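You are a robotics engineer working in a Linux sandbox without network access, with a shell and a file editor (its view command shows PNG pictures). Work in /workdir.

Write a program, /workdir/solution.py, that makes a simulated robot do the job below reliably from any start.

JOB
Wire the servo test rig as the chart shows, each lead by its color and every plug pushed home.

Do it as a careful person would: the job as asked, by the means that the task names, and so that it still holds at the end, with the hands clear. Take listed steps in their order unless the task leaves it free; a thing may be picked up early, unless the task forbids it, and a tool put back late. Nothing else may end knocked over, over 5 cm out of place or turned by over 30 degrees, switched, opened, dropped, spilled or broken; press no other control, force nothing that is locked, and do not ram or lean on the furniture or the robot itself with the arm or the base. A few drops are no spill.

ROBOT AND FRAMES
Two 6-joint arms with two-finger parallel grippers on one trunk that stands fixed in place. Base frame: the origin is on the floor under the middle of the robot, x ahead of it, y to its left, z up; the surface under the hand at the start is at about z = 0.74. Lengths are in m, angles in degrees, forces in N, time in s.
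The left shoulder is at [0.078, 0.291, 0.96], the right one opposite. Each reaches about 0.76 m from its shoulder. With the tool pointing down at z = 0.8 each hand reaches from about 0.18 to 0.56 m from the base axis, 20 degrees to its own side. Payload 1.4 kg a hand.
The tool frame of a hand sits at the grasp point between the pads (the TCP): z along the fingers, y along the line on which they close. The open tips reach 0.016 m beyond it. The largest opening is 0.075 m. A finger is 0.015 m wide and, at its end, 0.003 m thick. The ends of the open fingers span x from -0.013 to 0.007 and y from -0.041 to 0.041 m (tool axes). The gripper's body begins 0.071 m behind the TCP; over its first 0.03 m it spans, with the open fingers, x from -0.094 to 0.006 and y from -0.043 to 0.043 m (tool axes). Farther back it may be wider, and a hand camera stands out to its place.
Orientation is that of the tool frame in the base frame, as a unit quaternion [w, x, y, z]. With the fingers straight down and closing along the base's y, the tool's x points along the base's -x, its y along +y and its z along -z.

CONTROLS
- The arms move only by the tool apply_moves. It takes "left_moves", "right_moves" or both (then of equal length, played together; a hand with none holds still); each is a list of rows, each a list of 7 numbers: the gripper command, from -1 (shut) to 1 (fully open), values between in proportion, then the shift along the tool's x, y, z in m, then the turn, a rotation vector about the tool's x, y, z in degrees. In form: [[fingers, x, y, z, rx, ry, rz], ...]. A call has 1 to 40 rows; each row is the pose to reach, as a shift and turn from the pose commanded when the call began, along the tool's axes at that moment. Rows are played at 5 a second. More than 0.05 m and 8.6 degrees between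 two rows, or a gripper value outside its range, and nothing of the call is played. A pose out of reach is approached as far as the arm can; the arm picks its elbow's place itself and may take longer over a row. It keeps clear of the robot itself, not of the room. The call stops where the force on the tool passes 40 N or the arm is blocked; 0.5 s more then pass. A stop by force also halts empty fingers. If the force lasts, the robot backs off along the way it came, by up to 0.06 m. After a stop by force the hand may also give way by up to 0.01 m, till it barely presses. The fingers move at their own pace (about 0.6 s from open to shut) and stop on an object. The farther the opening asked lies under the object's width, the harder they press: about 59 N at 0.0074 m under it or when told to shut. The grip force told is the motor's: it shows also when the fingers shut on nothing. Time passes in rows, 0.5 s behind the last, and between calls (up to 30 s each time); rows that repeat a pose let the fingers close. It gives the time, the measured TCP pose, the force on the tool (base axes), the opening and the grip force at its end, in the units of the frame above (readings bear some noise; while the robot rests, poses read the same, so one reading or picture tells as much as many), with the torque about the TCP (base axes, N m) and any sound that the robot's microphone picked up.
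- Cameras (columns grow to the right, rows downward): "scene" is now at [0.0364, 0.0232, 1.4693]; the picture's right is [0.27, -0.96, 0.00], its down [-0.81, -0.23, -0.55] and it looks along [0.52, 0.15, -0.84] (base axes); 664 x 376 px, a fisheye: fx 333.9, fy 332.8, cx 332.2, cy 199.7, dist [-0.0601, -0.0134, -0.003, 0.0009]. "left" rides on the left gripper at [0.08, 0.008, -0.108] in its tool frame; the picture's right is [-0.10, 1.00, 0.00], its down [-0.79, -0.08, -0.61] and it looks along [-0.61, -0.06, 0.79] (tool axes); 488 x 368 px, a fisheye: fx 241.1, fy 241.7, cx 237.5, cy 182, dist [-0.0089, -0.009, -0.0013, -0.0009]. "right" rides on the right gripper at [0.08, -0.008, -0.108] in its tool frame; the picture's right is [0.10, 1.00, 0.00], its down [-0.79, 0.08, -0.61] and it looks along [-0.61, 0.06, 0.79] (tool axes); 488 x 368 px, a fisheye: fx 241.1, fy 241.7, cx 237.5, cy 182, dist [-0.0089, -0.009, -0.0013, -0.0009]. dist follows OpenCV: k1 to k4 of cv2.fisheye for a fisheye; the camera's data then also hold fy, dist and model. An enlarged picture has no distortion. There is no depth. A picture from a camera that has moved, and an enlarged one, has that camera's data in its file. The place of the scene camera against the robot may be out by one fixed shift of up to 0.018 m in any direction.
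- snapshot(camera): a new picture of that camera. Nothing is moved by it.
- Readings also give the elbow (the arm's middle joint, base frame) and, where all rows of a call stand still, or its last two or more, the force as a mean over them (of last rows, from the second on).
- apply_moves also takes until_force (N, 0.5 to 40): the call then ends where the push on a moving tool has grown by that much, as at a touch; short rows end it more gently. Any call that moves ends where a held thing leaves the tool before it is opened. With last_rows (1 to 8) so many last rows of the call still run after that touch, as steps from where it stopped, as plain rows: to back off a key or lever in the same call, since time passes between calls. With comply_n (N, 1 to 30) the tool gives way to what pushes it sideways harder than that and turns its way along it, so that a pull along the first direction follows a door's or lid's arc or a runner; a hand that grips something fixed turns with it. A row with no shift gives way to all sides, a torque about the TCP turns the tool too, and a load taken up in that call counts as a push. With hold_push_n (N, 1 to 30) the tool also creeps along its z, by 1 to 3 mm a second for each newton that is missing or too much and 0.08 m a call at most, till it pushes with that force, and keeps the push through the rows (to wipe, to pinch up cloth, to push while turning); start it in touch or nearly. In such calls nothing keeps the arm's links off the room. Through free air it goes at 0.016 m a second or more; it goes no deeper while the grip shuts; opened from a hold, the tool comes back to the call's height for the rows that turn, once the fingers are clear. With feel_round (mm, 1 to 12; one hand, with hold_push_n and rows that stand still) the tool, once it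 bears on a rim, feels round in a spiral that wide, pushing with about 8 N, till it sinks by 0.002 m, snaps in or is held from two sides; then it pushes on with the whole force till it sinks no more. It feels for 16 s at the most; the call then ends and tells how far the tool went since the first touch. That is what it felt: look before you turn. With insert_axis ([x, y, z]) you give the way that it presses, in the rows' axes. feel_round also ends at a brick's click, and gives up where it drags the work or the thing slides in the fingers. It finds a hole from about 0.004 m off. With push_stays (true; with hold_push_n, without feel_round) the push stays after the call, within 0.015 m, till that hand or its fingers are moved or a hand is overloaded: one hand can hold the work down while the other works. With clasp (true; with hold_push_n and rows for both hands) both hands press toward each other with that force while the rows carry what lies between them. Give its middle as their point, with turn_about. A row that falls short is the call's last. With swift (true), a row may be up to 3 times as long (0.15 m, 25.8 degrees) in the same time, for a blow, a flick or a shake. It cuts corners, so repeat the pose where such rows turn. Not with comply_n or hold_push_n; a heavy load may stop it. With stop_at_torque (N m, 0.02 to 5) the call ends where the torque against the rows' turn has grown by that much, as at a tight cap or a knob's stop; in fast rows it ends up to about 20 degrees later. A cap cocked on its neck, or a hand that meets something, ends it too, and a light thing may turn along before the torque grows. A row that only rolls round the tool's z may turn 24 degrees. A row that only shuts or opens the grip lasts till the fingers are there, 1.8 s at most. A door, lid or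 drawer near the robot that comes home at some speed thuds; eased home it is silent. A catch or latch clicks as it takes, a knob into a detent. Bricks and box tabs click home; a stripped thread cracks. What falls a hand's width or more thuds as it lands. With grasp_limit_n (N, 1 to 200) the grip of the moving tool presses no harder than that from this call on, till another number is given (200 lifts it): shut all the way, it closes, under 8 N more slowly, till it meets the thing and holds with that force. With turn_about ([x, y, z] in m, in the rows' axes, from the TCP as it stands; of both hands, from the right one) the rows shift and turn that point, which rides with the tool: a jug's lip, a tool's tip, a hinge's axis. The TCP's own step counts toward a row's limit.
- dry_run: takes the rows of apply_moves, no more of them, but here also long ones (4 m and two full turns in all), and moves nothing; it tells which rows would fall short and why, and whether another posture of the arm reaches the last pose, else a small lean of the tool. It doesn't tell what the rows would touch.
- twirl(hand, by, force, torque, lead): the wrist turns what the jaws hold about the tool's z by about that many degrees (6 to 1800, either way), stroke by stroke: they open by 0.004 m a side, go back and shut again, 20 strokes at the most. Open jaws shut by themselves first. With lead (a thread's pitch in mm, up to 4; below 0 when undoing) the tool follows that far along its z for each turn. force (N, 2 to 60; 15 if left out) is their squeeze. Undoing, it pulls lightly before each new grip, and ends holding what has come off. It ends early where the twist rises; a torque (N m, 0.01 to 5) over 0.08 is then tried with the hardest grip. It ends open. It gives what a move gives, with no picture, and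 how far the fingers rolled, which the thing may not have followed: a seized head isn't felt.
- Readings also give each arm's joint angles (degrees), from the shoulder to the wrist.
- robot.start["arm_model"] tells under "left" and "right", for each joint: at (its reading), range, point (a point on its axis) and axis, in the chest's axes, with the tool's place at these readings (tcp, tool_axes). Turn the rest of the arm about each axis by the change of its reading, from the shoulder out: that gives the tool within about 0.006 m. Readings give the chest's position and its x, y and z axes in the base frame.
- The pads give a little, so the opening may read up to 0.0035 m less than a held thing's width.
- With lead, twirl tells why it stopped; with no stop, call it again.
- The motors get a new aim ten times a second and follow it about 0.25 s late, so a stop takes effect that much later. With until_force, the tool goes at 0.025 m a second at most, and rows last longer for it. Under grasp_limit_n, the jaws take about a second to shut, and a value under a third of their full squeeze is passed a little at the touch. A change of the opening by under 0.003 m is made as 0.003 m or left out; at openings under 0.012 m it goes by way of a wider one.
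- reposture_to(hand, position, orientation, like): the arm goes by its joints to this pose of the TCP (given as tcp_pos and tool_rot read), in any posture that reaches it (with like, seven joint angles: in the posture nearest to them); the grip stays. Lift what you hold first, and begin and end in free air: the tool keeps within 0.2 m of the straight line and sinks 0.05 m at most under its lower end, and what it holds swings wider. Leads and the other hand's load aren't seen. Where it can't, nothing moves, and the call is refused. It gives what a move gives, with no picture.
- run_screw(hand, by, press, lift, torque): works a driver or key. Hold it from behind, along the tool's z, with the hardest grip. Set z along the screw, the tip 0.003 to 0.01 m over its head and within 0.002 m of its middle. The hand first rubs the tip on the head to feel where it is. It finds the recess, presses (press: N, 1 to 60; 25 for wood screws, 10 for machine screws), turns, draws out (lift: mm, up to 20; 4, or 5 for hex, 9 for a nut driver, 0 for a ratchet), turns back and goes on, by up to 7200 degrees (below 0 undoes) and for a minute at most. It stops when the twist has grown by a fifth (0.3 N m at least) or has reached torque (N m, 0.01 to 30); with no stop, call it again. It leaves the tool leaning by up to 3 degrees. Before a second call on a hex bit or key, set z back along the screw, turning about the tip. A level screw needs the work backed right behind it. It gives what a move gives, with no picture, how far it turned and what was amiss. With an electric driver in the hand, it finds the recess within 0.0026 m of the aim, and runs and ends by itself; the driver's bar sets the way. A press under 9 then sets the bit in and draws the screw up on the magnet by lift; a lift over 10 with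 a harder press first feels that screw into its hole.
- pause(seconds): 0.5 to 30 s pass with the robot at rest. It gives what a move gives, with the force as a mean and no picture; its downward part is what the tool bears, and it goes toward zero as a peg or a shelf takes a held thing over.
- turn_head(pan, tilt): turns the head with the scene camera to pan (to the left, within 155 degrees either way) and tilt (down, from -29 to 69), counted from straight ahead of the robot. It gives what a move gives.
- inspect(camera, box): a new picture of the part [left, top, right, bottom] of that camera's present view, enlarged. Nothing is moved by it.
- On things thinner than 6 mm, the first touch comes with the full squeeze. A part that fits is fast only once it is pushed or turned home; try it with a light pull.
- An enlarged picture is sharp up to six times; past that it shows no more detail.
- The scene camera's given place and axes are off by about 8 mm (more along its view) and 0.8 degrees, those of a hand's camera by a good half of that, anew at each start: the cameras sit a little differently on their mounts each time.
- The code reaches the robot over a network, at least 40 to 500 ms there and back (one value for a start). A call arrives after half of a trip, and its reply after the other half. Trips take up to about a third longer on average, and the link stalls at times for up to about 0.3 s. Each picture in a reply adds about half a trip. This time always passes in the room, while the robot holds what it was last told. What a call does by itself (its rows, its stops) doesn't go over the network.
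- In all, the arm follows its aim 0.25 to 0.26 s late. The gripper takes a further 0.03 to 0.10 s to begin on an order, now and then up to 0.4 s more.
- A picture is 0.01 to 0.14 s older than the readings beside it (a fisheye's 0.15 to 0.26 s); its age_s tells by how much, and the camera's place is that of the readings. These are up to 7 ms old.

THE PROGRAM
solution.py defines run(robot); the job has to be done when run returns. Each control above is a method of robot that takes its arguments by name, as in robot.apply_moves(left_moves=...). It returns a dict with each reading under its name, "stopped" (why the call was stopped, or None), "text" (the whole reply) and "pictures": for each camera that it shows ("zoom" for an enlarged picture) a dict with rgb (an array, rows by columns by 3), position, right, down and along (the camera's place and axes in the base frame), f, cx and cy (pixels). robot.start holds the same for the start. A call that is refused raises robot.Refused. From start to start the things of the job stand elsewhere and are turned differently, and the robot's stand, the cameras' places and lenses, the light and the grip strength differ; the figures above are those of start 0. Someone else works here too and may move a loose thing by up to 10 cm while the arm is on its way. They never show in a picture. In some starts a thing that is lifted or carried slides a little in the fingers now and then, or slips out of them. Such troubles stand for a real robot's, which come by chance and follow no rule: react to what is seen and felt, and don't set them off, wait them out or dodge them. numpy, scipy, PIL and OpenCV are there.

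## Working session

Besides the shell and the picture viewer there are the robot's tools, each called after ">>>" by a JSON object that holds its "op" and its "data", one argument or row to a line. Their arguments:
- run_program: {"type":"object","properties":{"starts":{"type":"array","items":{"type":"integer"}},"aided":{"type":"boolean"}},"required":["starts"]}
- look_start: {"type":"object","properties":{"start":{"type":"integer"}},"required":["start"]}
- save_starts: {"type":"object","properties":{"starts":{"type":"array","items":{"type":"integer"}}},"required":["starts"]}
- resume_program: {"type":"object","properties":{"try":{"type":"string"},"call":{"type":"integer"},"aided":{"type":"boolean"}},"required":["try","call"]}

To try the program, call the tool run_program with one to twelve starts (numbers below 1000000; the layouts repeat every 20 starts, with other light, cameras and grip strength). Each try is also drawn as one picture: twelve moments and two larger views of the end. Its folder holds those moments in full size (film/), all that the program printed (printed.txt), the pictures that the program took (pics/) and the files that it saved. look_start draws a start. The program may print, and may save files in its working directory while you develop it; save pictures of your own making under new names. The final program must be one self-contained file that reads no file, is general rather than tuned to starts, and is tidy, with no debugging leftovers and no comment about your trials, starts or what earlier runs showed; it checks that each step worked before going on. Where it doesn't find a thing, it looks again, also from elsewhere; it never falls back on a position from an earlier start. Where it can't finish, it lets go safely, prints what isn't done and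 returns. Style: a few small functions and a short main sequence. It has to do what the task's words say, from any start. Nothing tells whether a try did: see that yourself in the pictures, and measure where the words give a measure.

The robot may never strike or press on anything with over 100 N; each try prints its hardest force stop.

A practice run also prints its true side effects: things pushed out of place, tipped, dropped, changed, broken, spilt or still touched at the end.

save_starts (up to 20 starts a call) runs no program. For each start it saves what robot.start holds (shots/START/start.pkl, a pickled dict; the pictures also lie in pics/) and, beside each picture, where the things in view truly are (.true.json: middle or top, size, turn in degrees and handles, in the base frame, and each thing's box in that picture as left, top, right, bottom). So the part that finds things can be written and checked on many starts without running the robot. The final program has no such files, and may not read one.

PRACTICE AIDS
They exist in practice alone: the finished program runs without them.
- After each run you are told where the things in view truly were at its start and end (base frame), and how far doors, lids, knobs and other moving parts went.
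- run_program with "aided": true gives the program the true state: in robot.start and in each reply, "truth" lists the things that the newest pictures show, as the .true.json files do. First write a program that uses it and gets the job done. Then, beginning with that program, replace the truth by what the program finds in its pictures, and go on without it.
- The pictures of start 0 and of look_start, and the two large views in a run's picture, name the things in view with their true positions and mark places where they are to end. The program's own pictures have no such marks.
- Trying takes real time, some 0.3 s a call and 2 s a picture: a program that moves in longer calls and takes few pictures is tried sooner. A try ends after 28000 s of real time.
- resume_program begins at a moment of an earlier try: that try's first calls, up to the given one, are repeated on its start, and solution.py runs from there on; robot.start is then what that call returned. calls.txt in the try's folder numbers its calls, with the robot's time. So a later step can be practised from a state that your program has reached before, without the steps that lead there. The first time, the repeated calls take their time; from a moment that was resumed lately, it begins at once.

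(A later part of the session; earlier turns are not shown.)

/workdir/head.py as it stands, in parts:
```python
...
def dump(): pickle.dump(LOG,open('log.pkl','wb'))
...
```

View /workdir/tmp/a.png

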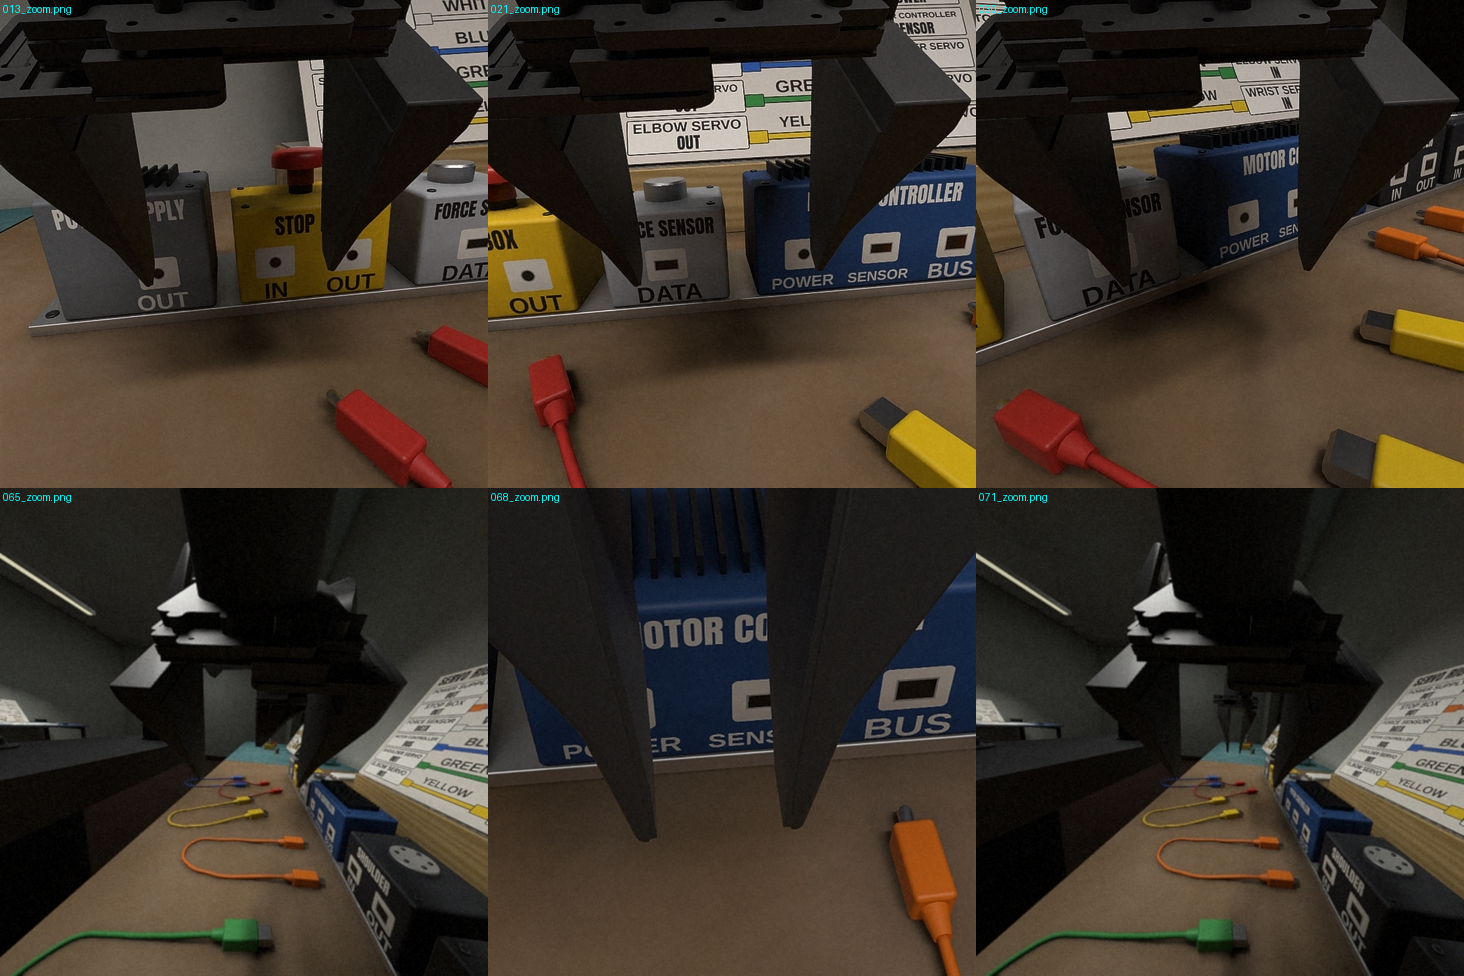

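```bash
cd /workdir; cat > kin.py <<'EOF'
import numpy as np, pickle
from scipy.spatial.transform import Rotation as Rot
np.set_printoptions(precision=4,suppress=True,linewidth=160)
def quat(q): return Rot.from_quat([q[1],q[2],q[3],q[0]]).as_matrix()
DOWN=np.array([[-1,0,0],[0,1,0],[0,0,-1.]])
def tool(yaw,pitch,roll=0):
    return Rot.from_euler('ZXY',[yaw,roll,-pitch],degrees=True).as_matrix()@DOWN
IDX=[0,1,3,4,5,6]
class Kin:
    def __init__(s,start,side):
        m=start['arm_model'][side];c=np.array(start['chest position'])
        s.q0=np.radians(m['at'])[IDX];s.pt=np.array(m['point'])[IDX]+c
        s.ax=np.array(m['axis'])[IDX];s.ax/=np.linalg.norm(s.ax,axis=1)[:,None]
        s.tcp=np.array(m['tcp'])+c;s.R=Rot.from_matrix(np.array(m['tool_axes']).T).as_matrix()
        s.lim=np.radians(m['range'])[IDX]
    def fk(s,q):
        R=np.eye(3);t=np.zeros(3);P=[];A=[]
        for k in range(6):
            P.append(R@s.pt[k]+t);A.append(R@s.ax[k])
            r=Rot.from_rotvec(s.ax[k]*(q[k]-s.q0[k])).as_matrix()
            t=t+R@(s.pt[k]-r@s.pt[k]);R=R@r
        p=R@s.tcp+t;P=np.array(P);A=np.array(A)
        return p,R@s.R,np.vstack([np.cross(A,p-P).T,A.T])
    def ik(s,p,R,q):
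        q=np.array(q,float)
        for _ in range(40):
            p1,R1,J=s.fk(q)
            e=np.r_[p-p1,Rot.from_matrix(R@R1.T).as_rotvec()]
            if np.abs(e).max()<1e-6:break
            d=np.linalg.solve(J.T@J+1e-5*np.eye(6),J.T@e);q=q+d*min(1,.3/np.abs(d).max())
        return q
EOF
cat > tmp/idk.py <<'EOF'
import sys;sys.path.insert(0,'/workdir')
from kin import *
st=pickle.load(open('shots/0/start.pkl','rb'))
LOG=pickle.load(open('runs/004_start0/log.pkl','rb'))
mv=[o for t,o in LOG if t=='move']
cm=[('left',[.25,.5,.99],0,0),('right',[.25,-.45,.99],0,0)]+[('left',[.46,y,.8],0,30) for y in (.34,.28,.22,.16,.1,.04,-.02)]+[('left',[.46,.16,.8],y,30) for y in(-30,30)]+[('left',[.36,.16,.86],0,20),('left',[.25,.5,.99],0,0)]+[('right',[.46,y,.8],0,30) for y in (-.27,-.21,-.15,-.09,-.03,.03,.09)]+[('right',[.46,-.1,.8],y,30) for y in(-30,30)]+[('right',[.36,-.1,.86],0,20)]
D=[];T=[]
for o,(s,p,y,pi) in zip(mv,cm):
    K=Kin(st,s);q=np.radians(o[s+'_joint angles'])[IDX]
    p1,R1,J=K.fk(q)
    qm=K.ik(np.array(o[s+'_tcp_pos']),quat(o[s+'_tool_rot']),q)
    qc=K.ik(np.array(p),tool(y,pi),q)
    tau=J.T@np.r_[o[s+'_mean force'],o[s+'_ft_torque']]
    print(s[0],'fkerr',((p1-o[s+'_tcp_pos'])*1000).round(1),'q',np.degrees(q).round(),'dq',np.degrees(qc-qm).round(2),'tau',tau.round(2))
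    D.append(qc-qm);T.append(tau)
D=np.array(D);T=np.array(T)
for k in range(6): print(k,np.polyfit(D[:,k],T[:,k],1),np.corrcoef(D[:,k],T[:,k])[0,1])
EOF
python3 tmp/idk.py
```

```text
l fkerr [-0.3  0.3 -0. ] q [-41.   7.  96.  78.  90. -40.] dq [ 0.25  1.12 -1.52 -0.28 -0.43 -0.55] tau [-0.11  0.37  1.17  0.75 -0.08  0.16]
r fkerr [-0.1  0.2  0.1] q [-32.   0. 102.  78.  90. -32.] dq [-0.31  0.96 -1.39 -0.66 -0.41 -0.77] tau [-0.01  0.37  1.2   0.69 -0.1   0.15]
l fkerr [0.  0.3 0.1] q [ -6.  24. 120.   6.  86.  -6.] dq [ 0.07  1.09  0.48 -1.24  0.5   0.76] tau [ 0.06 -0.69 -0.66 -0.22 -0.01 -0.07]
l fkerr [ 0.  -0.   0.1] q [  3.  24. 121.   5.  91.   2.] dq [-0.06  0.8   0.03 -0.68  0.64  0.72] tau [ 0.03 -0.57 -0.73 -0.33 -0.03 -0.04]
l fkerr [-0.  -0.1  0.3] q [ 13.  26. 120.   5.  96.  10.] dq [ 0.07  0.78 -1.18  0.69  0.72  0.61] tau [-0.16  0.22  1.24  0.78  0.06 -0.12]
l fkerr [0.1 0.  0.3] q [ 22.  28. 114.   8. 100.  18.] dq [-0.24  1.27 -1.26  1.03  0.71  0.63] tau [ 0.13  0.39  1.4   0.85 -0.05 -0.1 ]
l fkerr [-0.3  0.3 -0.4] q [ 29.  33. 106.  14. 104.  25.] dq [-0.01  1.31 -0.73  0.62  0.73  0.68] tau [-0.2   0.38  1.44  0.93  0.1  -0.13]
l fkerr [-0.2  0.   0.3] q [ 36.  39.  95.  20. 106.  32.] dq [ 0.12  1.39 -1.4   1.11  0.76  0.71] tau [-0.08  0.49  1.62  1.09  0.03 -0.14]
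l fkerr [-0.  -0.1  0.4] q [ 42.  47.  80.  28. 109.  37.] dq [-0.06  1.25 -0.92  0.8   0.76  0.69] tau [-0.21  0.62  1.56  1.08  0.04 -0.17]
l fkerr [0.2 0.2 0.6] q [ 18.  31. 113.   8.  85.  -9.] dq [-0.02 -1.72  0.65 -0.36 -0.9  -1.04] tau [-0.01 -0.09 -1.19 -0.79  0.02  0.01]
l fkerr [-0.1 -0.3  0.2] q [ 24.  32. 107.  22. 113.  49.] dq [ 0.36  1.39 -1.38  1.22  0.68  1.1 ] tau [-0.48  0.3   1.29  0.85  0.16 -0.17]
l fkerr [-0.4 -0.2 -0. ] q [ 26.  12. 119.  30.  99.  26.] dq [ 0.5  -1.25  1.08  0.83 -0.65 -0.85] tau [-0.12 -0.41 -1.24 -0.86  0.09  0.09]
l fkerr [ 0.1  0.2 -0.1] q [-40.   7.  95.  77.  89. -40.] dq [-0.18  0.6  -0.8   0.76  0.76 -0.87] tau [ 0.05  0.41  1.11  0.59 -0.21  0.15]
r fkerr [0.3 0.2 0.3] q [  4.  24. 121.   5.  92.   3.] dq [ 0.63  1.08 -0.32 -0.58  0.87  0.88] tau [-0.19 -0.46 -0.14  0.04  0.04 -0.07]
r fkerr [-0.2  0.1  0. ] q [ 14.  26. 119.   5.  96.  12.] dq [ 0.26  1.28 -1.5   1.15  0.8   0.82] tau [-0.2   0.29  1.3   0.78  0.08 -0.09]
r fkerr [-0.2  0.4 -0.1] q [ 23.  29. 113.   9. 100.  19.] dq [ 0.16  1.45 -1.05  0.75  0.96  0.86] tau [-0.06  0.31  1.33  0.84 -0.01 -0.11]
r fkerr [-0.3  0.2  0.2] q [ 31.  33. 105.  14. 104.  26.] dq [ 0.02  1.75 -1.78  1.43  0.8   0.85] tau [-0.14  0.22  1.15  0.77  0.04 -0.13]
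r fkerr [ 0.4 -0.   0.5] q [ 37.  40.  93.  21. 107.  32.] dq [ 0.1   1.54 -1.76  1.6   0.87  0.83] tau [-0.23  0.37  1.43  1.02  0.09 -0.17]
r fkerr [0.2 0.5 0.4] q [ 43.  49.  77.  30. 109.  38.] dq [ 0.16  1.33 -1.53  1.56  1.01  0.9 ] tau [-0.12  0.46  1.52  1.14  0.03 -0.17]
r fkerr [-0.5  0.  -0.1] q [ 48.  61.  54.  43. 111.  42.] dq [ 0.25  1.06 -0.48  0.92  1.11  1.15] tau [-0.18  0.75  1.72  1.53 -0.01 -0.2 ]
r fkerr [-0.3  0.  -0.6] q [ 32.  41.  94.  31. 115.  57.] dq [-0.05 -1.81  0.81 -0.62  0.88  0.78] tau [ 0.35 -0.3  -1.39 -1.01 -0.18  0.15]
r fkerr [-0.3  0.2 -0. ] q [ 27.  35. 107.  10.  89.  -2.] dq [-0.51 -1.66  0.6  -0.59 -0.75 -0.9 ] tau [ 0.29 -0.07 -1.23 -0.88 -0.09  0.06]
r fkerr [ 0.3  0.4 -0.1] q [ 35.  19. 111.  33. 101.  33.] dq [ 0.32 -1.43  0.49  0.71  0.66  0.78] tau [-0.12  0.   -0.83 -0.72  0.04  0.01]
0 [-24.8905  -0.0391] -0.6371487692556673
1 [8.7947 0.0563] 0.46666703787074154
2 [-65.0001  -0.1631] -0.9130510431236804
3 [32.3956  0.1381] 0.6138143337405927
4 [ 1.3918 -0.0087] 0.16739275458344904
5 [-7.0007 -0.0015] -0.7615999706275639
```

```bash
cd /workdir; cat > tmp/rect.py <<'EOF'
import sys;sys.path.insert(0,'/workdir')
from kin import *
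import cv2
LOG=pickle.load(open('runs/004_start0/log.pkl','rb'))
def proj(pic,P):
    d=(P-pic['position'])@np.array([pic['right'],pic['down'],pic['along']]).T
    return d[...,:2]/d[...,2:]*pic['f']+[pic['cx'],pic['cy']]
def warp(pic,o,u,v,w,h):
    a,b=np.meshgrid(np.arange(w),np.arange(h))
    uv=proj(pic,np.array(o)+a[...,None]*np.array(u)+b[...,None]*np.array(v)).astype('f4')
    return cv2.remap(pic['rgb'],uv[...,0],uv[...,1],cv2.INTER_LINEAR)
if __name__=='__main__':
    S=[o['pictures']['zoom'] for t,o in LOG if t=='scene']
    for s in S: print({k:v for k,v in s.items() if k!='rgb'})
    ims=[warp(s,[.62,.45,.747],[0,-.0005,0],[-.0005,0,0],1700,700) for s in S[1:]]
    out=np.zeros_like(ims[0])
    for i in ims: out=np.where(i.sum(2,keepdims=True)>0,i,out)
    out=np.ascontiguousarray((out*1.4).clip(0,255).astype('u1'))
    for t in LOG[0][1]['truth']:
        if 'plug' in t['name']:
            c=t['centre'];cv2.circle(out,(int((.45-c[1])/.0005),int((.62-c[0])/.0005)),3,(0,255,255),-1)
    cv2.imwrite('tmp/a.png',out[...,::-1])
EOF
python3 tmp/rect.py
```

```text
{'position': array([ 0.0424, -0.0002,  1.4722]), 'right': array([-0.0015, -1.    ,  0.    ]), 'down': array([-0.8194,  0.0012, -0.5732]), 'along': array([ 0.5732, -0.0009, -0.8194]), 'f': 492.0, 'cx': 337.2, 'cy': 270.8, 'age_s': 0.179}
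{'position': array([ 0.0424, -0.0002,  1.4722]), 'right': array([-0.0015, -1.    ,  0.    ]), 'down': array([-0.8194,  0.0012, -0.5732]), 'along': array([ 0.5732, -0.0009, -0.8194]), 'f': 1710.3, 'cx': 933.6, 'cy': 359.4, 'age_s': 0.187}
{'position': array([ 0.0424, -0.0002,  1.4722]), 'right': array([-0.0015, -1.    ,  0.    ]), 'down': array([-0.8194,  0.0012, -0.5732]), 'along': array([ 0.5732, -0.0009, -0.8194]), 'f': 1937.7, 'cx': 497.6, 'cy': 360.8, 'age_s': 0.192}
{'position': array([ 0.0424, -0.0002,  1.4722]), 'right': array([-0.0015, -1.    ,  0.    ]), 'down': array([-0.8194,  0.0012, -0.5732]), 'along': array([ 0.5732, -0.0009, -0.8194]), 'f': 1903.0, 'cx': 13.1, 'cy': 361.2, 'age_s': 0.18}
{'position': array([ 0.0424, -0.0002,  1.4722]), 'right': array([-0.0015, -1.    ,  0.    ]), 'down': array([-0.8194,  0.0012, -0.5732]), 'along': array([ 0.5732, -0.0009, -0.8194]), 'f': 1633.2, 'cx': -337.3, 'cy': 358.8, 'age_s': 0.194}
```

View /workdir/tmp/a.png

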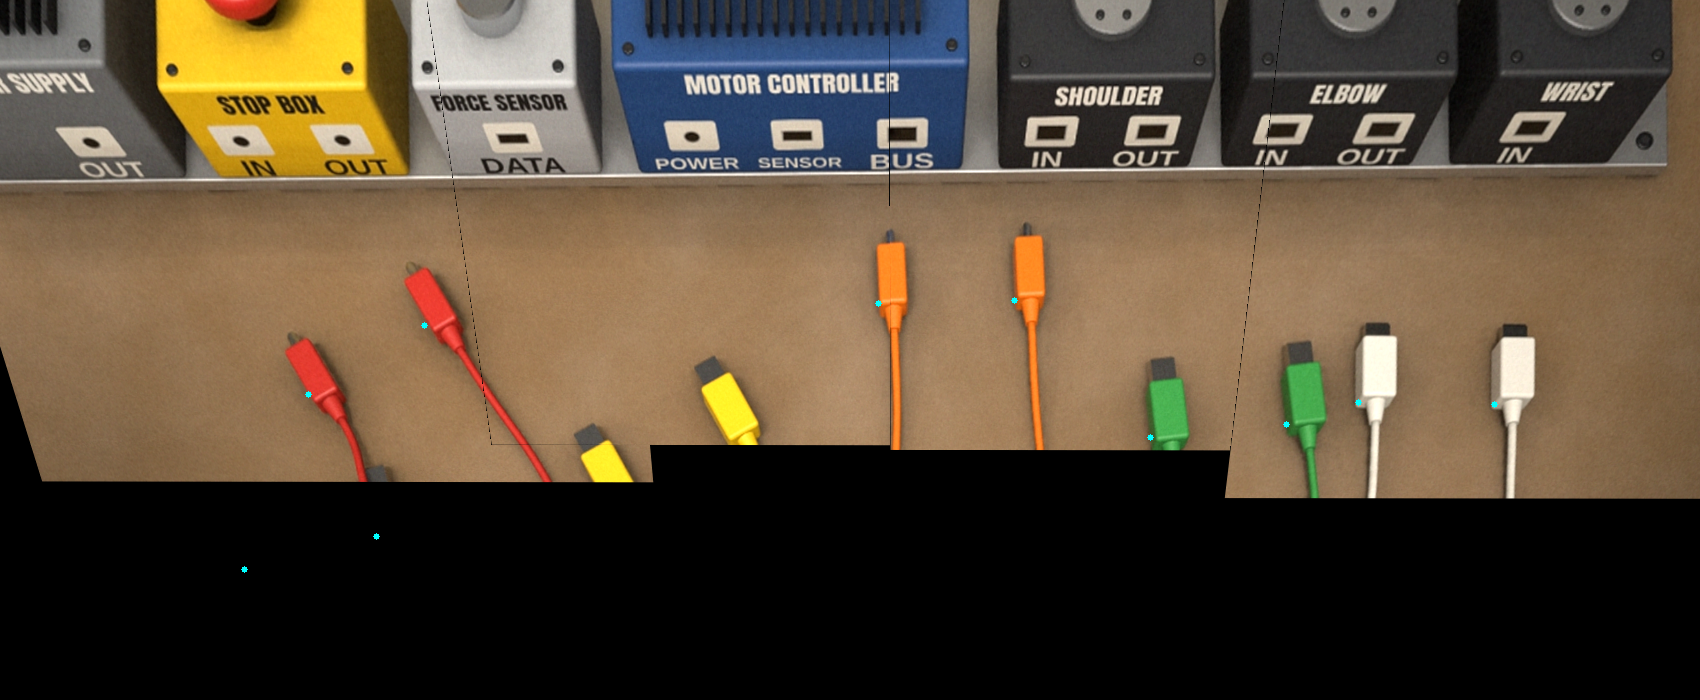

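```bash
cd /workdir; cat > tmp/rect2.py <<'EOF'
import sys;sys.path.insert(0,'/workdir');sys.path.insert(0,'/workdir/tmp')
from rect import *
H=[o['pictures']['zoom'] for t,o in LOG if t.startswith('look')]
rows=[]
for k in (1,4,9,11,13,16):
    pic=H[k];y=pic['position'][1]
    im=warp(pic,[.52,y+.12,.82],[0,-.0003,0],[0,0,-.0003],800,300)
    rows.append((im*1.6).clip(0,255).astype('u1'));print(k,y+.12)
cv2.imwrite('tmp/a.png',np.vstack([np.hstack(rows[i:i+2]) for i in (0,2,4)])[...,::-1])
EOF
python3 tmp/rect2.py
```

```text
1 0.4085
4 0.22870000000000001
9 0.2853
11 -0.0998
13 0.0208
16 0.2025
```

View /workdir/tmp/a.png

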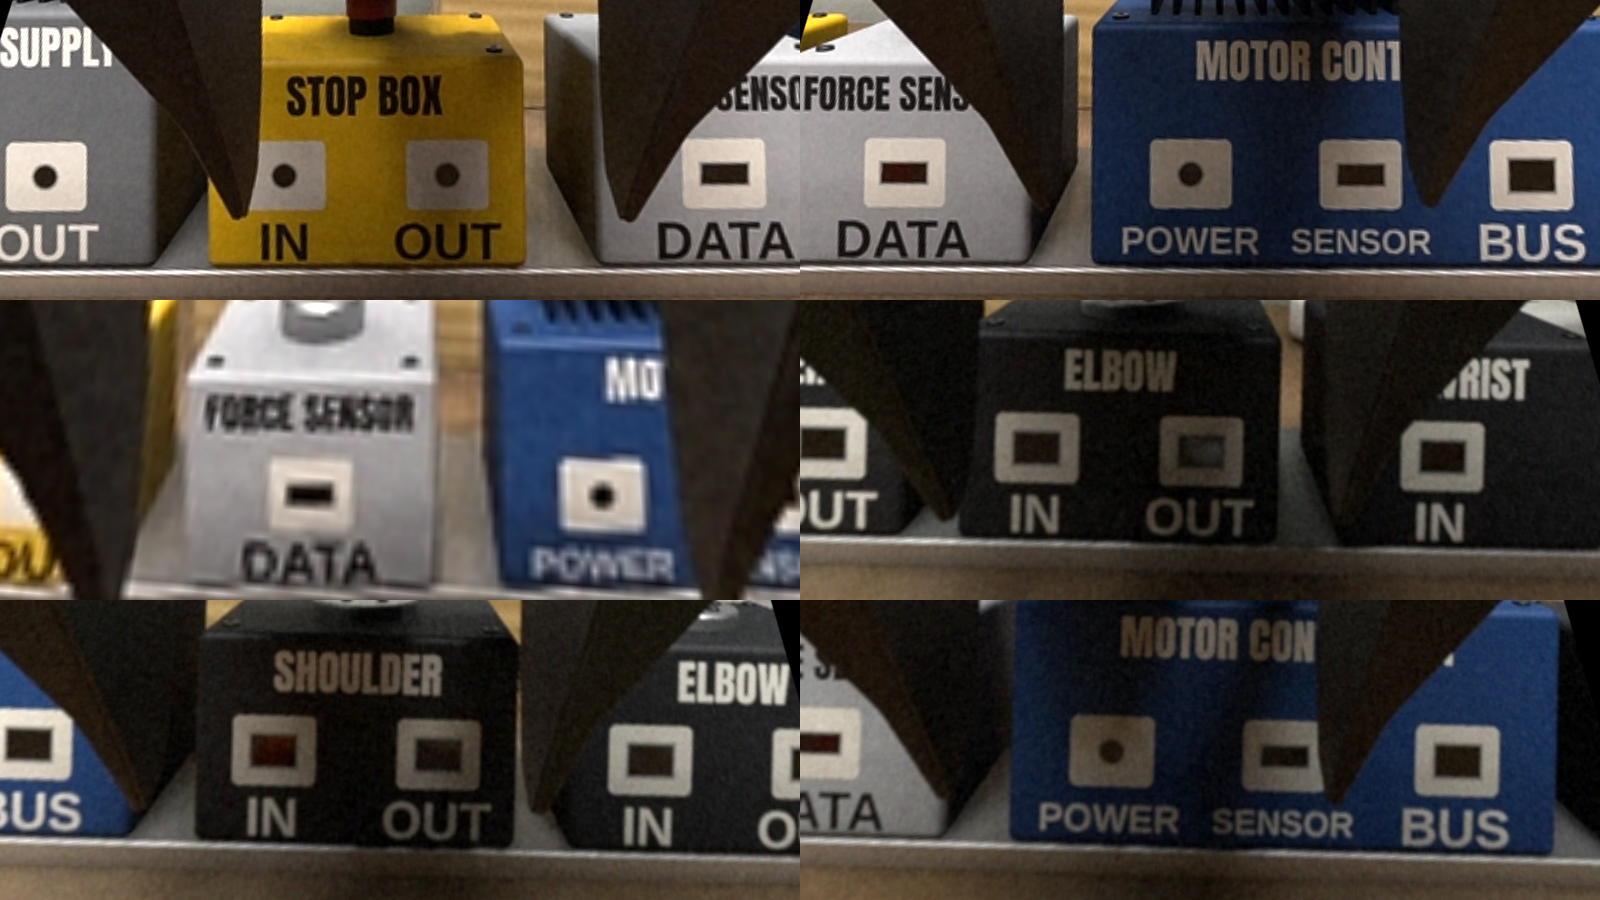

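```bash
cd /workdir; cat > rigfit.py <<'EOF'
from kin import *
import cv2
from scipy.optimize import least_squares
from scipy.ndimage import gaussian_filter1d
GAPS=np.array([72.6,48.9,82.3,86.7,51.3,50.8,72.1,48.9,63.4,48.9,72.1])/1000
SY=-np.r_[0,np.cumsum(GAPS)];SY-=SY[[0,-1]].mean()
KIND=[0,0,0,1,0,1,2,2,2,2,2,2]
HOLE=np.array([[.0035,.0035],[.0072,.0033],[.007,.0047]])
PLATE=np.array([.012,.010])
def pose(R,p):
    T=np.eye(4);T[:3,:3]=R;T[:3,3]=p;return T
def nudge(v): return pose(Rot.from_rotvec(v[3:6]).as_matrix(),v[:3])
def vec(T): return np.r_[T[:3,3],Rot.from_matrix(T[:3,:3]).as_rotvec()]
inv=np.linalg.inv
def campose(pic): return pose(Rot.from_matrix(np.array([pic['right'],pic['down'],pic['along']]).T).as_matrix(),pic['position'])
def project(pic,T,P):
    d=P@T[:3,:3].T+T[:3,3]
    return d[...,:2]/np.maximum(d[...,2:],1e-3)*pic['f']+[pic['cx'],pic['cy']]
def sample(im,uv):
    s=uv.shape[:-1];u=uv.reshape(s[0],-1,2).astype('f4')
    o=cv2.remap(im,u[...,0],u[...,1],cv2.INTER_LINEAR,borderValue=(np.nan,)*4)
    return o.reshape(s+im.shape[2:])
def edges(SY=SY,HOLE=HOLE,PLATE=PLATE):
    C=[];N=[];Ln=[];S=[];H=[]
    for k,y in enumerate(SY):
        c=np.array([0,y,0])
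        for a in (0,1):
            n=np.eye(3)[1+a];t=np.eye(3)[2-a]
            for s in (-1,1):
                l=PLATE[1-a]-.002
                for h in (-.5,.5):
                    C.append(c+s*n*PLATE[a]+h*l*t);N.append(s*n);Ln.append(l/2);S.append(k);H.append(0)
                C.append(c+s*n*HOLE[KIND[k],a]);N.append(-s*n);Ln.append((HOLE[KIND[k],1-a]-.001) if KIND[k] else .0007);S.append(k);H.append(1)
    return map(np.array,(C,N,Ln,S,H))
def measure(pic,T,reach,model):
    C,N,Ln,S,H=model
    im=np.log(pic['rgb'].astype('f4')+12)
    tang=np.cross(N,[1,0,0]);o=np.arange(-reach-.0006,reach+.00061,.0001)
    P=C[:,None,None]+N[:,None,None]*o[None,:,None,None]+(tang*Ln[:,None])[:,None,None]*np.linspace(-1,1,9)[None,None,:,None]
    v=sample(im,project(pic,T,P))
    v=np.where(np.isin(S,(1,2))[:,None,None],v[...,2],v[...,0])
    g=-gaussian_filter1d(v,3,axis=1,order=1)*7.5
    g=np.sort(g,2)[:,:,:7].mean(2)
    ok=np.isfinite(v).all((1,2));g[~ok]=0
    i=g[:,6:-6].argmax(1)+6;r=np.arange(len(C))
    a,b,c=g[r,i-1],g[r,i],g[r,i+1]
    ok&=(b>.05)&(b>=a)&(b>=c)
    off=o[i]+.0001*.5*(a-c)/np.minimum(a-2*b+c,-1e-9)
    return ok,off,b
def coarse(pic,T,rng=.025):
    im=np.log(pic['rgb'].astype('f4')+12);im=im.min(2)
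    res=.001;yc=inv(T)[1,3]
    ys=yc+np.arange(160,-161,-1)*res;zs=np.arange(14,-15,-1)*res
    Y,Z=np.meshgrid(ys,zs);tp=np.zeros(Y.shape,'f4')
    for k,y in enumerate(SY):
        tp[(abs(Y-y)<PLATE[0]+.003)&(abs(Z)<PLATE[1]+.003)]=-1
        tp[(abs(Y-y)<PLATE[0])&(abs(Z)<PLATE[1])]=1
        tp[(abs(Y-y)<HOLE[KIND[k],0])&(abs(Z)<HOLE[KIND[k],1])]=-1
    tp[tp>0]*=-tp[tp<0].sum()/tp[tp>0].sum()
    n=int(rng/res);Y,Z=np.meshgrid(yc+np.arange(160+n,-161-n,-1)*res,np.arange(14+n,-15-n,-1)*res)
    P=np.stack([0*Y,Y,Z],-1);best=(-1e9,)
    for dx in (-.016,-.008,0,.008,.016):
        for roll in np.radians([-4,-2,0,2,4]):
          for yaw in np.radians([-4,0,4]):
            T1=T@nudge([dx,yc,0,roll,0,yaw])@nudge([0,-yc,0,0,0,0])
            v=sample(im,project(pic,T1,P));v=np.where(np.isfinite(v),v,np.nanmedian(v)).astype('f4')
            v=np.clip(v-cv2.blur(v,(15,15)),-.25,.25)
            s=cv2.matchTemplate(v,tp,cv2.TM_CCORR);_,m,_,(a,b)=cv2.minMaxLoc(s)
            if m>best[0]:best=(m,T1@nudge([0,(n-a)*res,(n-b)*res,0,0,0]))
    return best[1]
def fit(pic,T,model,reaches=(.003,.002,.001,.0008)):
    C,N,Ln,S,H=model;yc=inv(T)[1,3];O=nudge([0,yc,0,0,0,0]);T0=T;x=np.zeros(7)
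    for reach in reaches:
        ok,off,st=measure(pic,T,reach,model)
        Q=(C+N*off[:,None])[ok];rays=Q@T[:3,:3].T+T[:3,3]
        def res(x):
            Ti=inv(T0@O@nudge(x)@inv(O));d=rays@Ti[:3,:3].T;o=Ti[:3,3]
            q=o+d*(-o[0]/d[:,:1])
            return np.r_[(((q-C[ok])*N[ok]).sum(1)-x[6])/(reach/5),x/[.02,.02,.02,.1,.1,.1,.0002]]
        r=least_squares(res,x,loss='cauchy',x_scale=[.001]*3+[.01]*3+[.0001]);x=r.x;T=T0@O@nudge(x)@inv(O)
    e=r.fun[:-7]*reach/5
    return T,dict(ok=ok,rays=rays,e=e,bias=x[6],st=st[ok])
def draw(pic,T,model,info):
    im=np.ascontiguousarray((pic['rgb']*1.5).clip(0,255).astype('u1'));C,N,Ln,S,H=model;t=np.cross(N,[1,0,0])*Ln[:,None]
    a=project(pic,T,C+t);b=project(pic,T,C-t)
    for i,k in enumerate(np.flatnonzero(info['ok'])):
        cv2.line(im,tuple((a[k]*16).astype(int)),tuple((b[k]*16).astype(int)),(0,255,0) if abs(info['e'][i])<.0003 else (255,0,0),1,cv2.LINE_AA,4)
    return im[::-1,::-1]
if __name__=='__main__':
    LOG=pickle.load(open('runs/004_start0/log.pkl','rb'))
    Hs=[(t,o) for t,o in LOG if t.startswith('look')][:20]
    model=list(edges());RIG=nudge([.52,.04,.77,0,0,0]);out=[];ims=[]
    for t,o in Hs:
        pic=o['pictures']['zoom'];T=inv(campose(pic))@RIG
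        T=coarse(pic,T,.03);T,info=fit(pic,T,model)
        v=vec(campose(pic)@T@nudge([0,inv(T)[1,3],0,0,0,0]));v[1]-=inv(T)[1,3]
        print(t,(v[:3]*1000).round(1),np.degrees(v[3:]).round(1),(abs(info['e'])<.0003).sum(),info['ok'].sum(),'rms',np.median(abs(info['e']))*1000,'bias',info['bias']*1000)
        out.append((t,o,T,info));ims.append(draw(pic,T,model,info))
    pickle.dump(out,open('tmp/fits.pkl','wb'))
    cv2.imwrite('tmp/a.png',np.vstack([np.hstack([ims[k] for k in r]) for r in ((0,3,8),(10,14,18))])[...,::-1])
EOF
time python3 rigfit.py
```

```text
look_left [506.1  45.6 775.9] [ 1.5 -5.6  3.1] 21 27 rms 0.1302961330525161 bias 0.43285917794290185
look_left [520.2  46.9 767.6] [-0.6  2.3 -0.8] 42 46 rms 0.08801179903965978 bias 0.32513888709245203
look_left [520.2  47.  767.3] [-0.3  1.7 -0.6] 42 44 rms 0.06903162020911474 bias 0.40154338625361036
look_left [520.1  51.  766.6] [-0.1  2.7 -0.5] 52 57 rms 0.0808720834826069 bias 0.3544097456819331
look_left [520.9  53.3 767.5] [-0.2  2.3 -0.8] 47 52 rms 0.06707167048607002 bias 0.3622282549477695
look_left [520.   53.8 768.2] [-0.   2.5 -0.9] 50 54 rms 0.05801178846304069 bias 0.33200128572693893
look_left [521.4  57.  769.2] [ 0.3  2.5 -0.4] 61 66 rms 0.05560558649473995 bias 0.3498588137603451
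look_left [511.9  54.8 782.7] [ 4.1 -2.3 -1.1] 14 22 rms 0.15437963495324325 bias -0.049941627193782534
look_left [517.4  49.6 767.3] [-0.2  2.3 -0.5] 39 44 rms 0.09530841985542414 bias 0.3845048843506275
look_left [507.8  45.5 769.5] [-1.5  0.2 -2.7] 40 63 rms 0.17590128994043974 bias 0.5724944883974672
look_right [519.7  57.3 776.4] [1.3 0.6 0.6] 31 35 rms 0.0697804349290139 bias 0.5391831652199346
look_right [518.7  56.8 775.4] [1.4 1.5 0.4] 50 57 rms 0.08602929648290035 bias 0.5129896457262556
look_right [518.4  55.8 774.8] [1.5 2.3 0.4] 46 49 rms 0.07250180939292973 bias 0.47726754247039094
look_right [518.3  54.1 774.9] [1.7 1.3 0.5] 59 64 rms 0.06125969694292582 bias 0.5817648768884675
look_right [516.8  53.6 774.5] [1.6 2.2 0.2] 53 57 rms 0.06063704802823893 bias 0.4968358659424463
look_right [516.7  52.2 775.4] [ 1.5  1.9 -0.1] 44 48 rms 0.07922820107326728 bias 0.4698117894579092
look_right [516.9  50.4 775.5] [ 1.5  1.8 -0.2] 40 45 rms 0.09094094519374692 bias 0.48902739228873443
look_right [520.   53.4 776.6] [ 1.5  1.5 -0.4] 26 32 rms 0.07092424579252521 bias 0.6110599925028387
look_right [520.2  52.4 774.9] [2.2 3.4 0.8] 34 42 rms 0.11337395864103456 bias 0.3722255295589599
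look_right [517.2  57.  775. ] [1.7 1.2 0.1] 79 94 rms 0.06648916880654772 bias 0.7244785915439971
real	0m23.311s
user	0m21.837s
sys	0m1.460s
```

View /workdir/tmp/a.png

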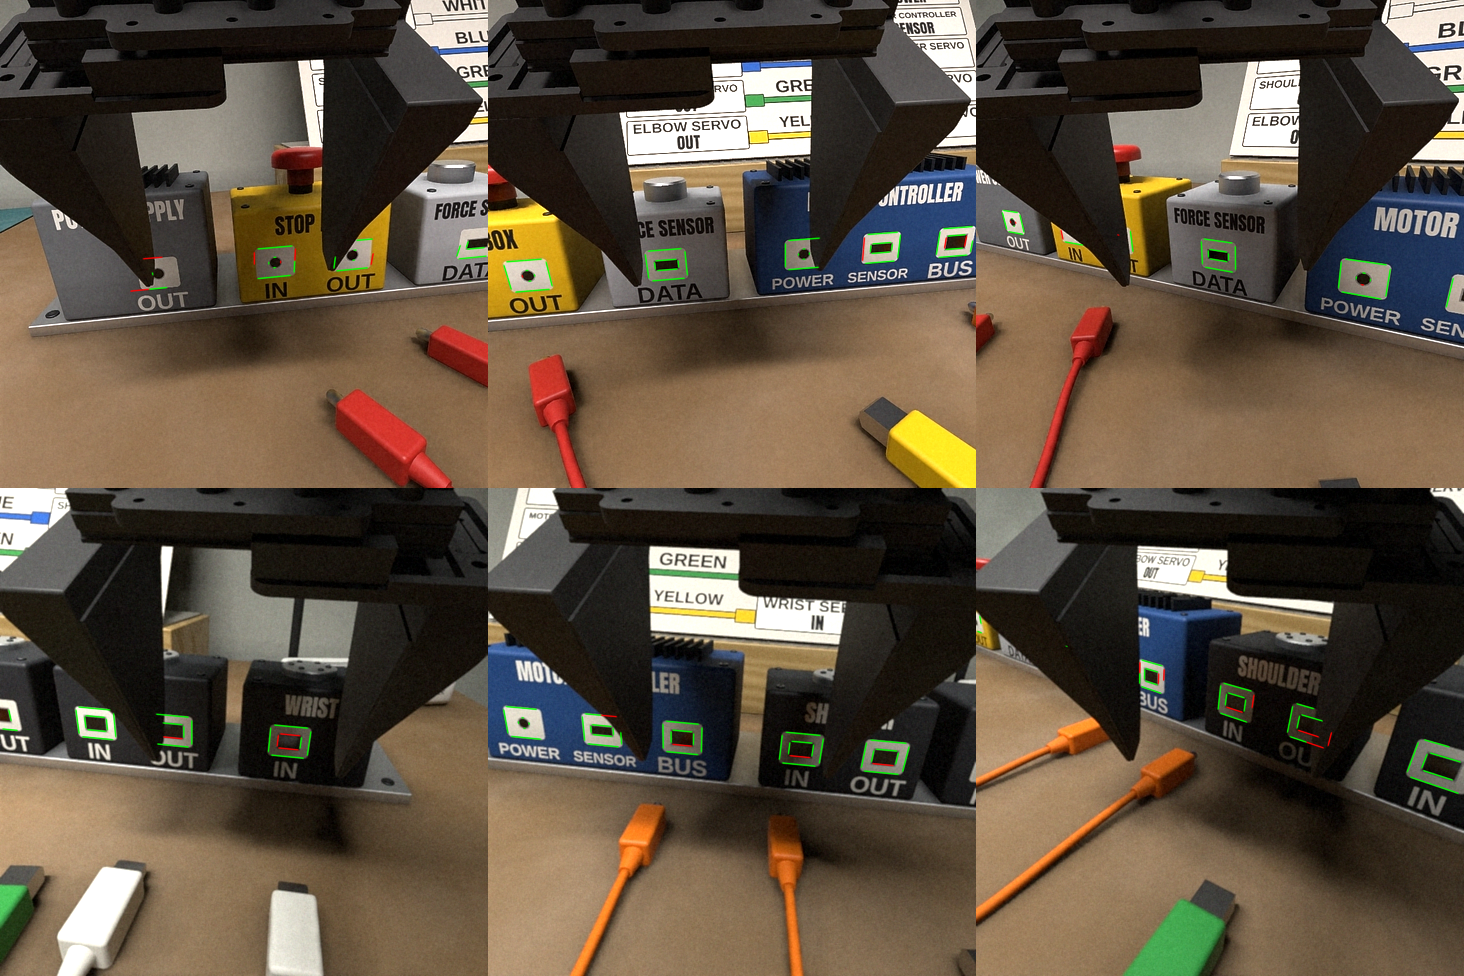

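```bash
cd /workdir; python3 - <<'EOF'
import re
s=open('rigfit.py').read()
s=s.replace("""    im=np.log(pic['rgb'].astype('f4')+12)
    tang""","""    im=pic['rgb'].astype('f4')
    tang""").replace("g=-gaussian_filter1d(v,3,axis=1,order=1)*7.5","g=-gaussian_filter1d(v,3,axis=1,order=1)*7.5/(v.max((1,2))[:,None,None]+12)").replace("ok&=(b>.05)","ok&=(b>.04)")
open('rigfit.py','w').write(s)
EOF
cat > tmp/ba.py <<'EOF'
import sys;sys.path.insert(0,'/workdir')
from rigfit import *
F=pickle.load(open('tmp/fits.pkl','rb'))
good=[1,2,3,4,5,6,8,10,11,12,13,14,15,16,17,19]
pics=[F[k][1]['pictures']['zoom'] for k in good];Ts=[F[k][2] for k in good];side=[int(k>=10) for k in good]
# re-seed the frames that locked on wrongly from a neighbour
for k,ref in ((0,1),(7,3),(9,3),(18,13)):
    pic=F[k][1]['pictures']['zoom'];pics.append(pic);Ts.append(inv(campose(pic))@campose(F[ref][1]['pictures']['zoom'])@F[ref][2]);side.append(int(k>=10))
    Ts[-1]=fit(pic,Ts[-1],list(edges()),(.004,.004,.003,.002,.001))[0]
m=np.r_[SY,HOLE.ravel(),PLATE,0,0]
def mod(m): return list(edges(m[:12],m[12:18].reshape(3,2),m[18:20]))
for it in range(3):
    M=mod(m);I=[]
    for i,p in enumerate(pics):
        Ts[i],info=fit(p,Ts[i],M,(.002,.001,.0008));I.append(info)
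    m0=m.copy()
    def res(x):
        mm=x[:22];C,N,*_=mod(mm);r=[]
        for i in range(len(pics)):
            yc=inv(Ts[i])[1,3];O=nudge([0,yc,0,0,0,0])
            Ti=inv(Ts[i]@O@nudge(x[22+6*i:28+6*i])@inv(O));d=I[i]['rays']@Ti[:3,:3].T;o=Ti[:3,3];q=o+d*(-o[0]/d[:,:1]);ok=I[i]['ok']
            r.append((((q-C[ok])*N[ok]).sum(1)-mm[20+side[i]])/.0001)
        return np.concatenate(r+[[(mm[0]-SY[0])*1e5,(mm[11]-SY[11])*1e5,mm[20]*1e3]])
    r=least_squares(res,np.r_[m,np.zeros(6*len(pics))],loss='cauchy',x_scale=np.r_[[1e-4]*22,([1e-3]*3+[.01]*3)*len(pics)],max_nfev=15);m=r.x[:22]
    print('gaps',(-np.diff(m[:12])*1000).round(2),'hole',m[12:18]*2000,'plate',m[18:20]*2000,'bias',m[20:]*1000,np.median(abs(r.fun))*.1)
M=mod(m)
out=[]
for i,p in enumerate(pics):
    T,info=fit(p,Ts[i],M,(.002,.001,.0008))
    v=vec(campose(p)@T@nudge([0,inv(T)[1,3],0,0,0,0]));v[1]-=inv(T)[1,3]
    print(side[i],p['position'],(v[:3]*1000).round(1),np.degrees(v[3:]).round(1),(abs(info['e'])<.0003).sum(),info['ok'].sum(),'rms',round(np.median(abs(info['e']))*1000,3),'bias',round(info['bias']*1000,2))
    out.append((p,T))
pickle.dump((m,out),open('tmp/ba.pkl','wb'))
EOF
time python3 tmp/ba.py
```

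```text
gaps [72.58 48.91 82.35 86.69 51.23 50.84 72.13 48.9  63.35 48.92 72.1 ] hole [ 7.053   7.0542 14.3002  6.4931 13.9184  9.6654] plate [24.4376 20.2239] bias [0.104  0.1846] 0.08216382981901822
gaps [72.54 48.91 82.42 86.72 51.07 50.92 72.19 48.9  63.26 48.96 72.12] hole [ 7.1306  7.0765 14.221   6.455  13.9331  9.7598] plate [24.4705 20.2639] bias [0.0945 0.1845] 0.06157657524345655
gaps [72.5  48.93 82.5  86.69 51.   50.94 72.26 48.89 63.18 48.96 72.15] hole [ 7.1975  7.0846 14.1453  6.4172 13.9699  9.8038] plate [24.4726 20.3081] bias [0.0898 0.191 ] 0.053885378590911893
0 [0.3351 0.2885 0.8563] [520.3  46.9 767.5] [-0.6  2.  -0.8] 46 46 rms 0.049 bias 0.08
0 [0.3323 0.2292 0.8522] [520.4  47.1 767.3] [-0.4  2.2 -0.8] 43 45 rms 0.046 bias 0.1
0 [0.3327 0.1677 0.8545] [520.1  51.1 766.6] [-0.2  2.2 -0.6] 55 57 rms 0.051 bias 0.1
0 [0.3353 0.1087 0.8574] [520.7  53.2 767.6] [-0.1  2.2 -0.7] 51 52 rms 0.045 bias 0.09
0 [0.3341 0.0504 0.8561] [520.3  53.6 768.1] [ 0.   2.2 -0.9] 53 53 rms 0.046 bias 0.09
0 [ 0.3345 -0.0118  0.8578] [521.6  57.  769.1] [ 0.2  2.3 -0.4] 68 68 rms 0.052 bias 0.09
0 [0.3462 0.1086 0.8558] [516.9  49.6 767.5] [-0.2  2.4 -0.6] 42 44 rms 0.041 bias 0.11
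1 [ 0.3361 -0.2811  0.8585] [519.7  57.4 776.4] [ 1.2 -0.1  0.4] 36 37 rms 0.044 bias 0.2
1 [ 0.3343 -0.2198  0.8553] [518.9  56.8 775.3] [1.4 0.5 0.5] 57 59 rms 0.061 bias 0.2
1 [ 0.3362 -0.1589  0.8582] [518.4  55.7 774.8] [1.6 0.8 0.5] 49 51 rms 0.042 bias 0.19
1 [ 0.335  -0.0992  0.8584] [518.3  54.2 774.9] [1.6 0.9 0.3] 61 64 rms 0.049 bias 0.2
1 [ 0.336  -0.0394  0.8574] [517.2  53.6 774.3] [1.6 1.3 0.3] 57 58 rms 0.048 bias 0.18
1 [0.3371 0.0213 0.8578] [517.   52.1 775.2] [1.6 1.5 0.1] 45 48 rms 0.056 bias 0.15
1 [0.3393 0.0825 0.8609] [517.   50.2 775.5] [1.7 1.2 0.1] 44 46 rms 0.056 bias 0.18
1 [ 0.3474 -0.0448  0.8464] [519.6  53.5 776.7] [ 1.5  1.  -0.3] 32 34 rms 0.042 bias 0.21
1 [ 0.2524 -0.1065  0.9296] [517.7  56.9 774.5] [1.7 0.1 0.1] 78 101 rms 0.107 bias 0.46
0 [0.3374 0.3492 0.859 ] [521.4  43.  768.4] [-0.8  1.9 -1. ] 35 36 rms 0.053 bias 0.09
0 [0.3546 0.2275 0.846 ] [523.5  47.1 768.1] [-0.7  2.  -1.3] 40 47 rms 0.049 bias 0.1
0 [0.2545 0.1653 0.9298] [522.1  48.1 760.4] [ 0.2  3.  -0. ] 37 74 rms 0.311 bias 0.03
1 [ 0.3544 -0.1646  0.8474] [519.8  52.2 775. ] [2.1 0.5 0.6] 39 46 rms 0.069 bias 0.17
real	0m23.501s
user	0m25.833s
sys	0m0.635s
```

```bash
cd /workdir; python3 - <<'EOF'
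s=open('rigfit.py').read()
s=s.replace("[72.6,48.9,82.3,86.7,51.3,50.8,72.1,48.9,63.4,48.9,72.1]","[71,48,81,85,50,50,71,48,62,48,71]").replace("[[.0035,.0035],[.0072,.0033],[.007,.0047]]","[[.0035,.0035],[.00695,.00315],[.00685,.0048]]")
open('rigfit.py','w').write(s)
EOF
cat > tmp/fing.py <<'EOF'
import sys;sys.path.insert(0,'/workdir')
from rigfit import *
LOG=pickle.load(open('runs/004_start0/log.pkl','rb'))
Hs=[(t,o) for t,o in LOG if t.startswith('look')]
rows=[]
for k in (3,14):
    t,o=Hs[k];s=t[5:];pic=o['pictures']['zoom'];st=o['state']
    Tt=pose(quat(st[s+'_tool_rot']),st[s+'_tcp_pos']);T=inv(campose(pic))@Tt
    print(inv(T))
    r=[]
    for y in (-.0375,.0375):
        X,Z=np.meshgrid(np.arange(.02,-.08,-.00025),np.arange(-.08,.025,.00025))
        v=np.nan_to_num(sample(pic['rgb'].astype('f4'),project(pic,T,np.stack([X,0*X+y,Z],-1))))
        v=(255*(v/160).clip(0,1)**.6).astype('u1');v[::40]=v[::40]//2+np.array([0,100,0],'u1');v[:,::40]=v[:,::40]//2+np.array([0,100,0],'u1');cv2.circle(v,(80,320),4,(255,0,0),-1)
        r.append(v)
    rows+=r
top=np.hstack(rows)
m,out=pickle.load(open('tmp/ba.pkl','rb'))
M=list(edges());r=[]
for k,c in ((9,[-.055,-.107]),(2,[-.12,.075]),(15,[-.1,-.28]),(1,[-.062,.188])):
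    pic,T=out[k];T=fit(pic,T,M,(.004,.003,.002,.001))[0]
    X,Y=np.meshgrid(np.arange(.04,-.04,-.0002),np.arange(.04,-.04,-.0002),indexing='ij')
    v=np.nan_to_num(sample(pic['rgb'].astype('f4'),project(pic,T,np.stack([X+c[0],Y+c[1],0*X-.017],-1))))
    v=(v*1.5).clip(0,255).astype('u1');v[::50]=v[::50]//2+np.array([0,100,0],'u1');v[:,::50]=v[:,::50]//2+np.array([0,100,0],'u1');r.append(v)
cv2.imwrite('tmp/a.png',np.vstack([top,np.hstack(r)])[...,::-1])
EOF
python3 tmp/fing.py
```

```text
[[-0.0974 -0.7871 -0.6091  0.0819]
 [ 0.9952 -0.0788 -0.0574  0.0075]
 [-0.0028 -0.6118  0.791  -0.1075]
 [ 0.      0.      0.      1.    ]]
[[ 0.0963 -0.7873 -0.6089  0.0792]
 [ 0.9953  0.0771  0.0578 -0.0069]
 [ 0.0014 -0.6117  0.7911 -0.1078]
 [ 0.      0.      0.      1.    ]]
```

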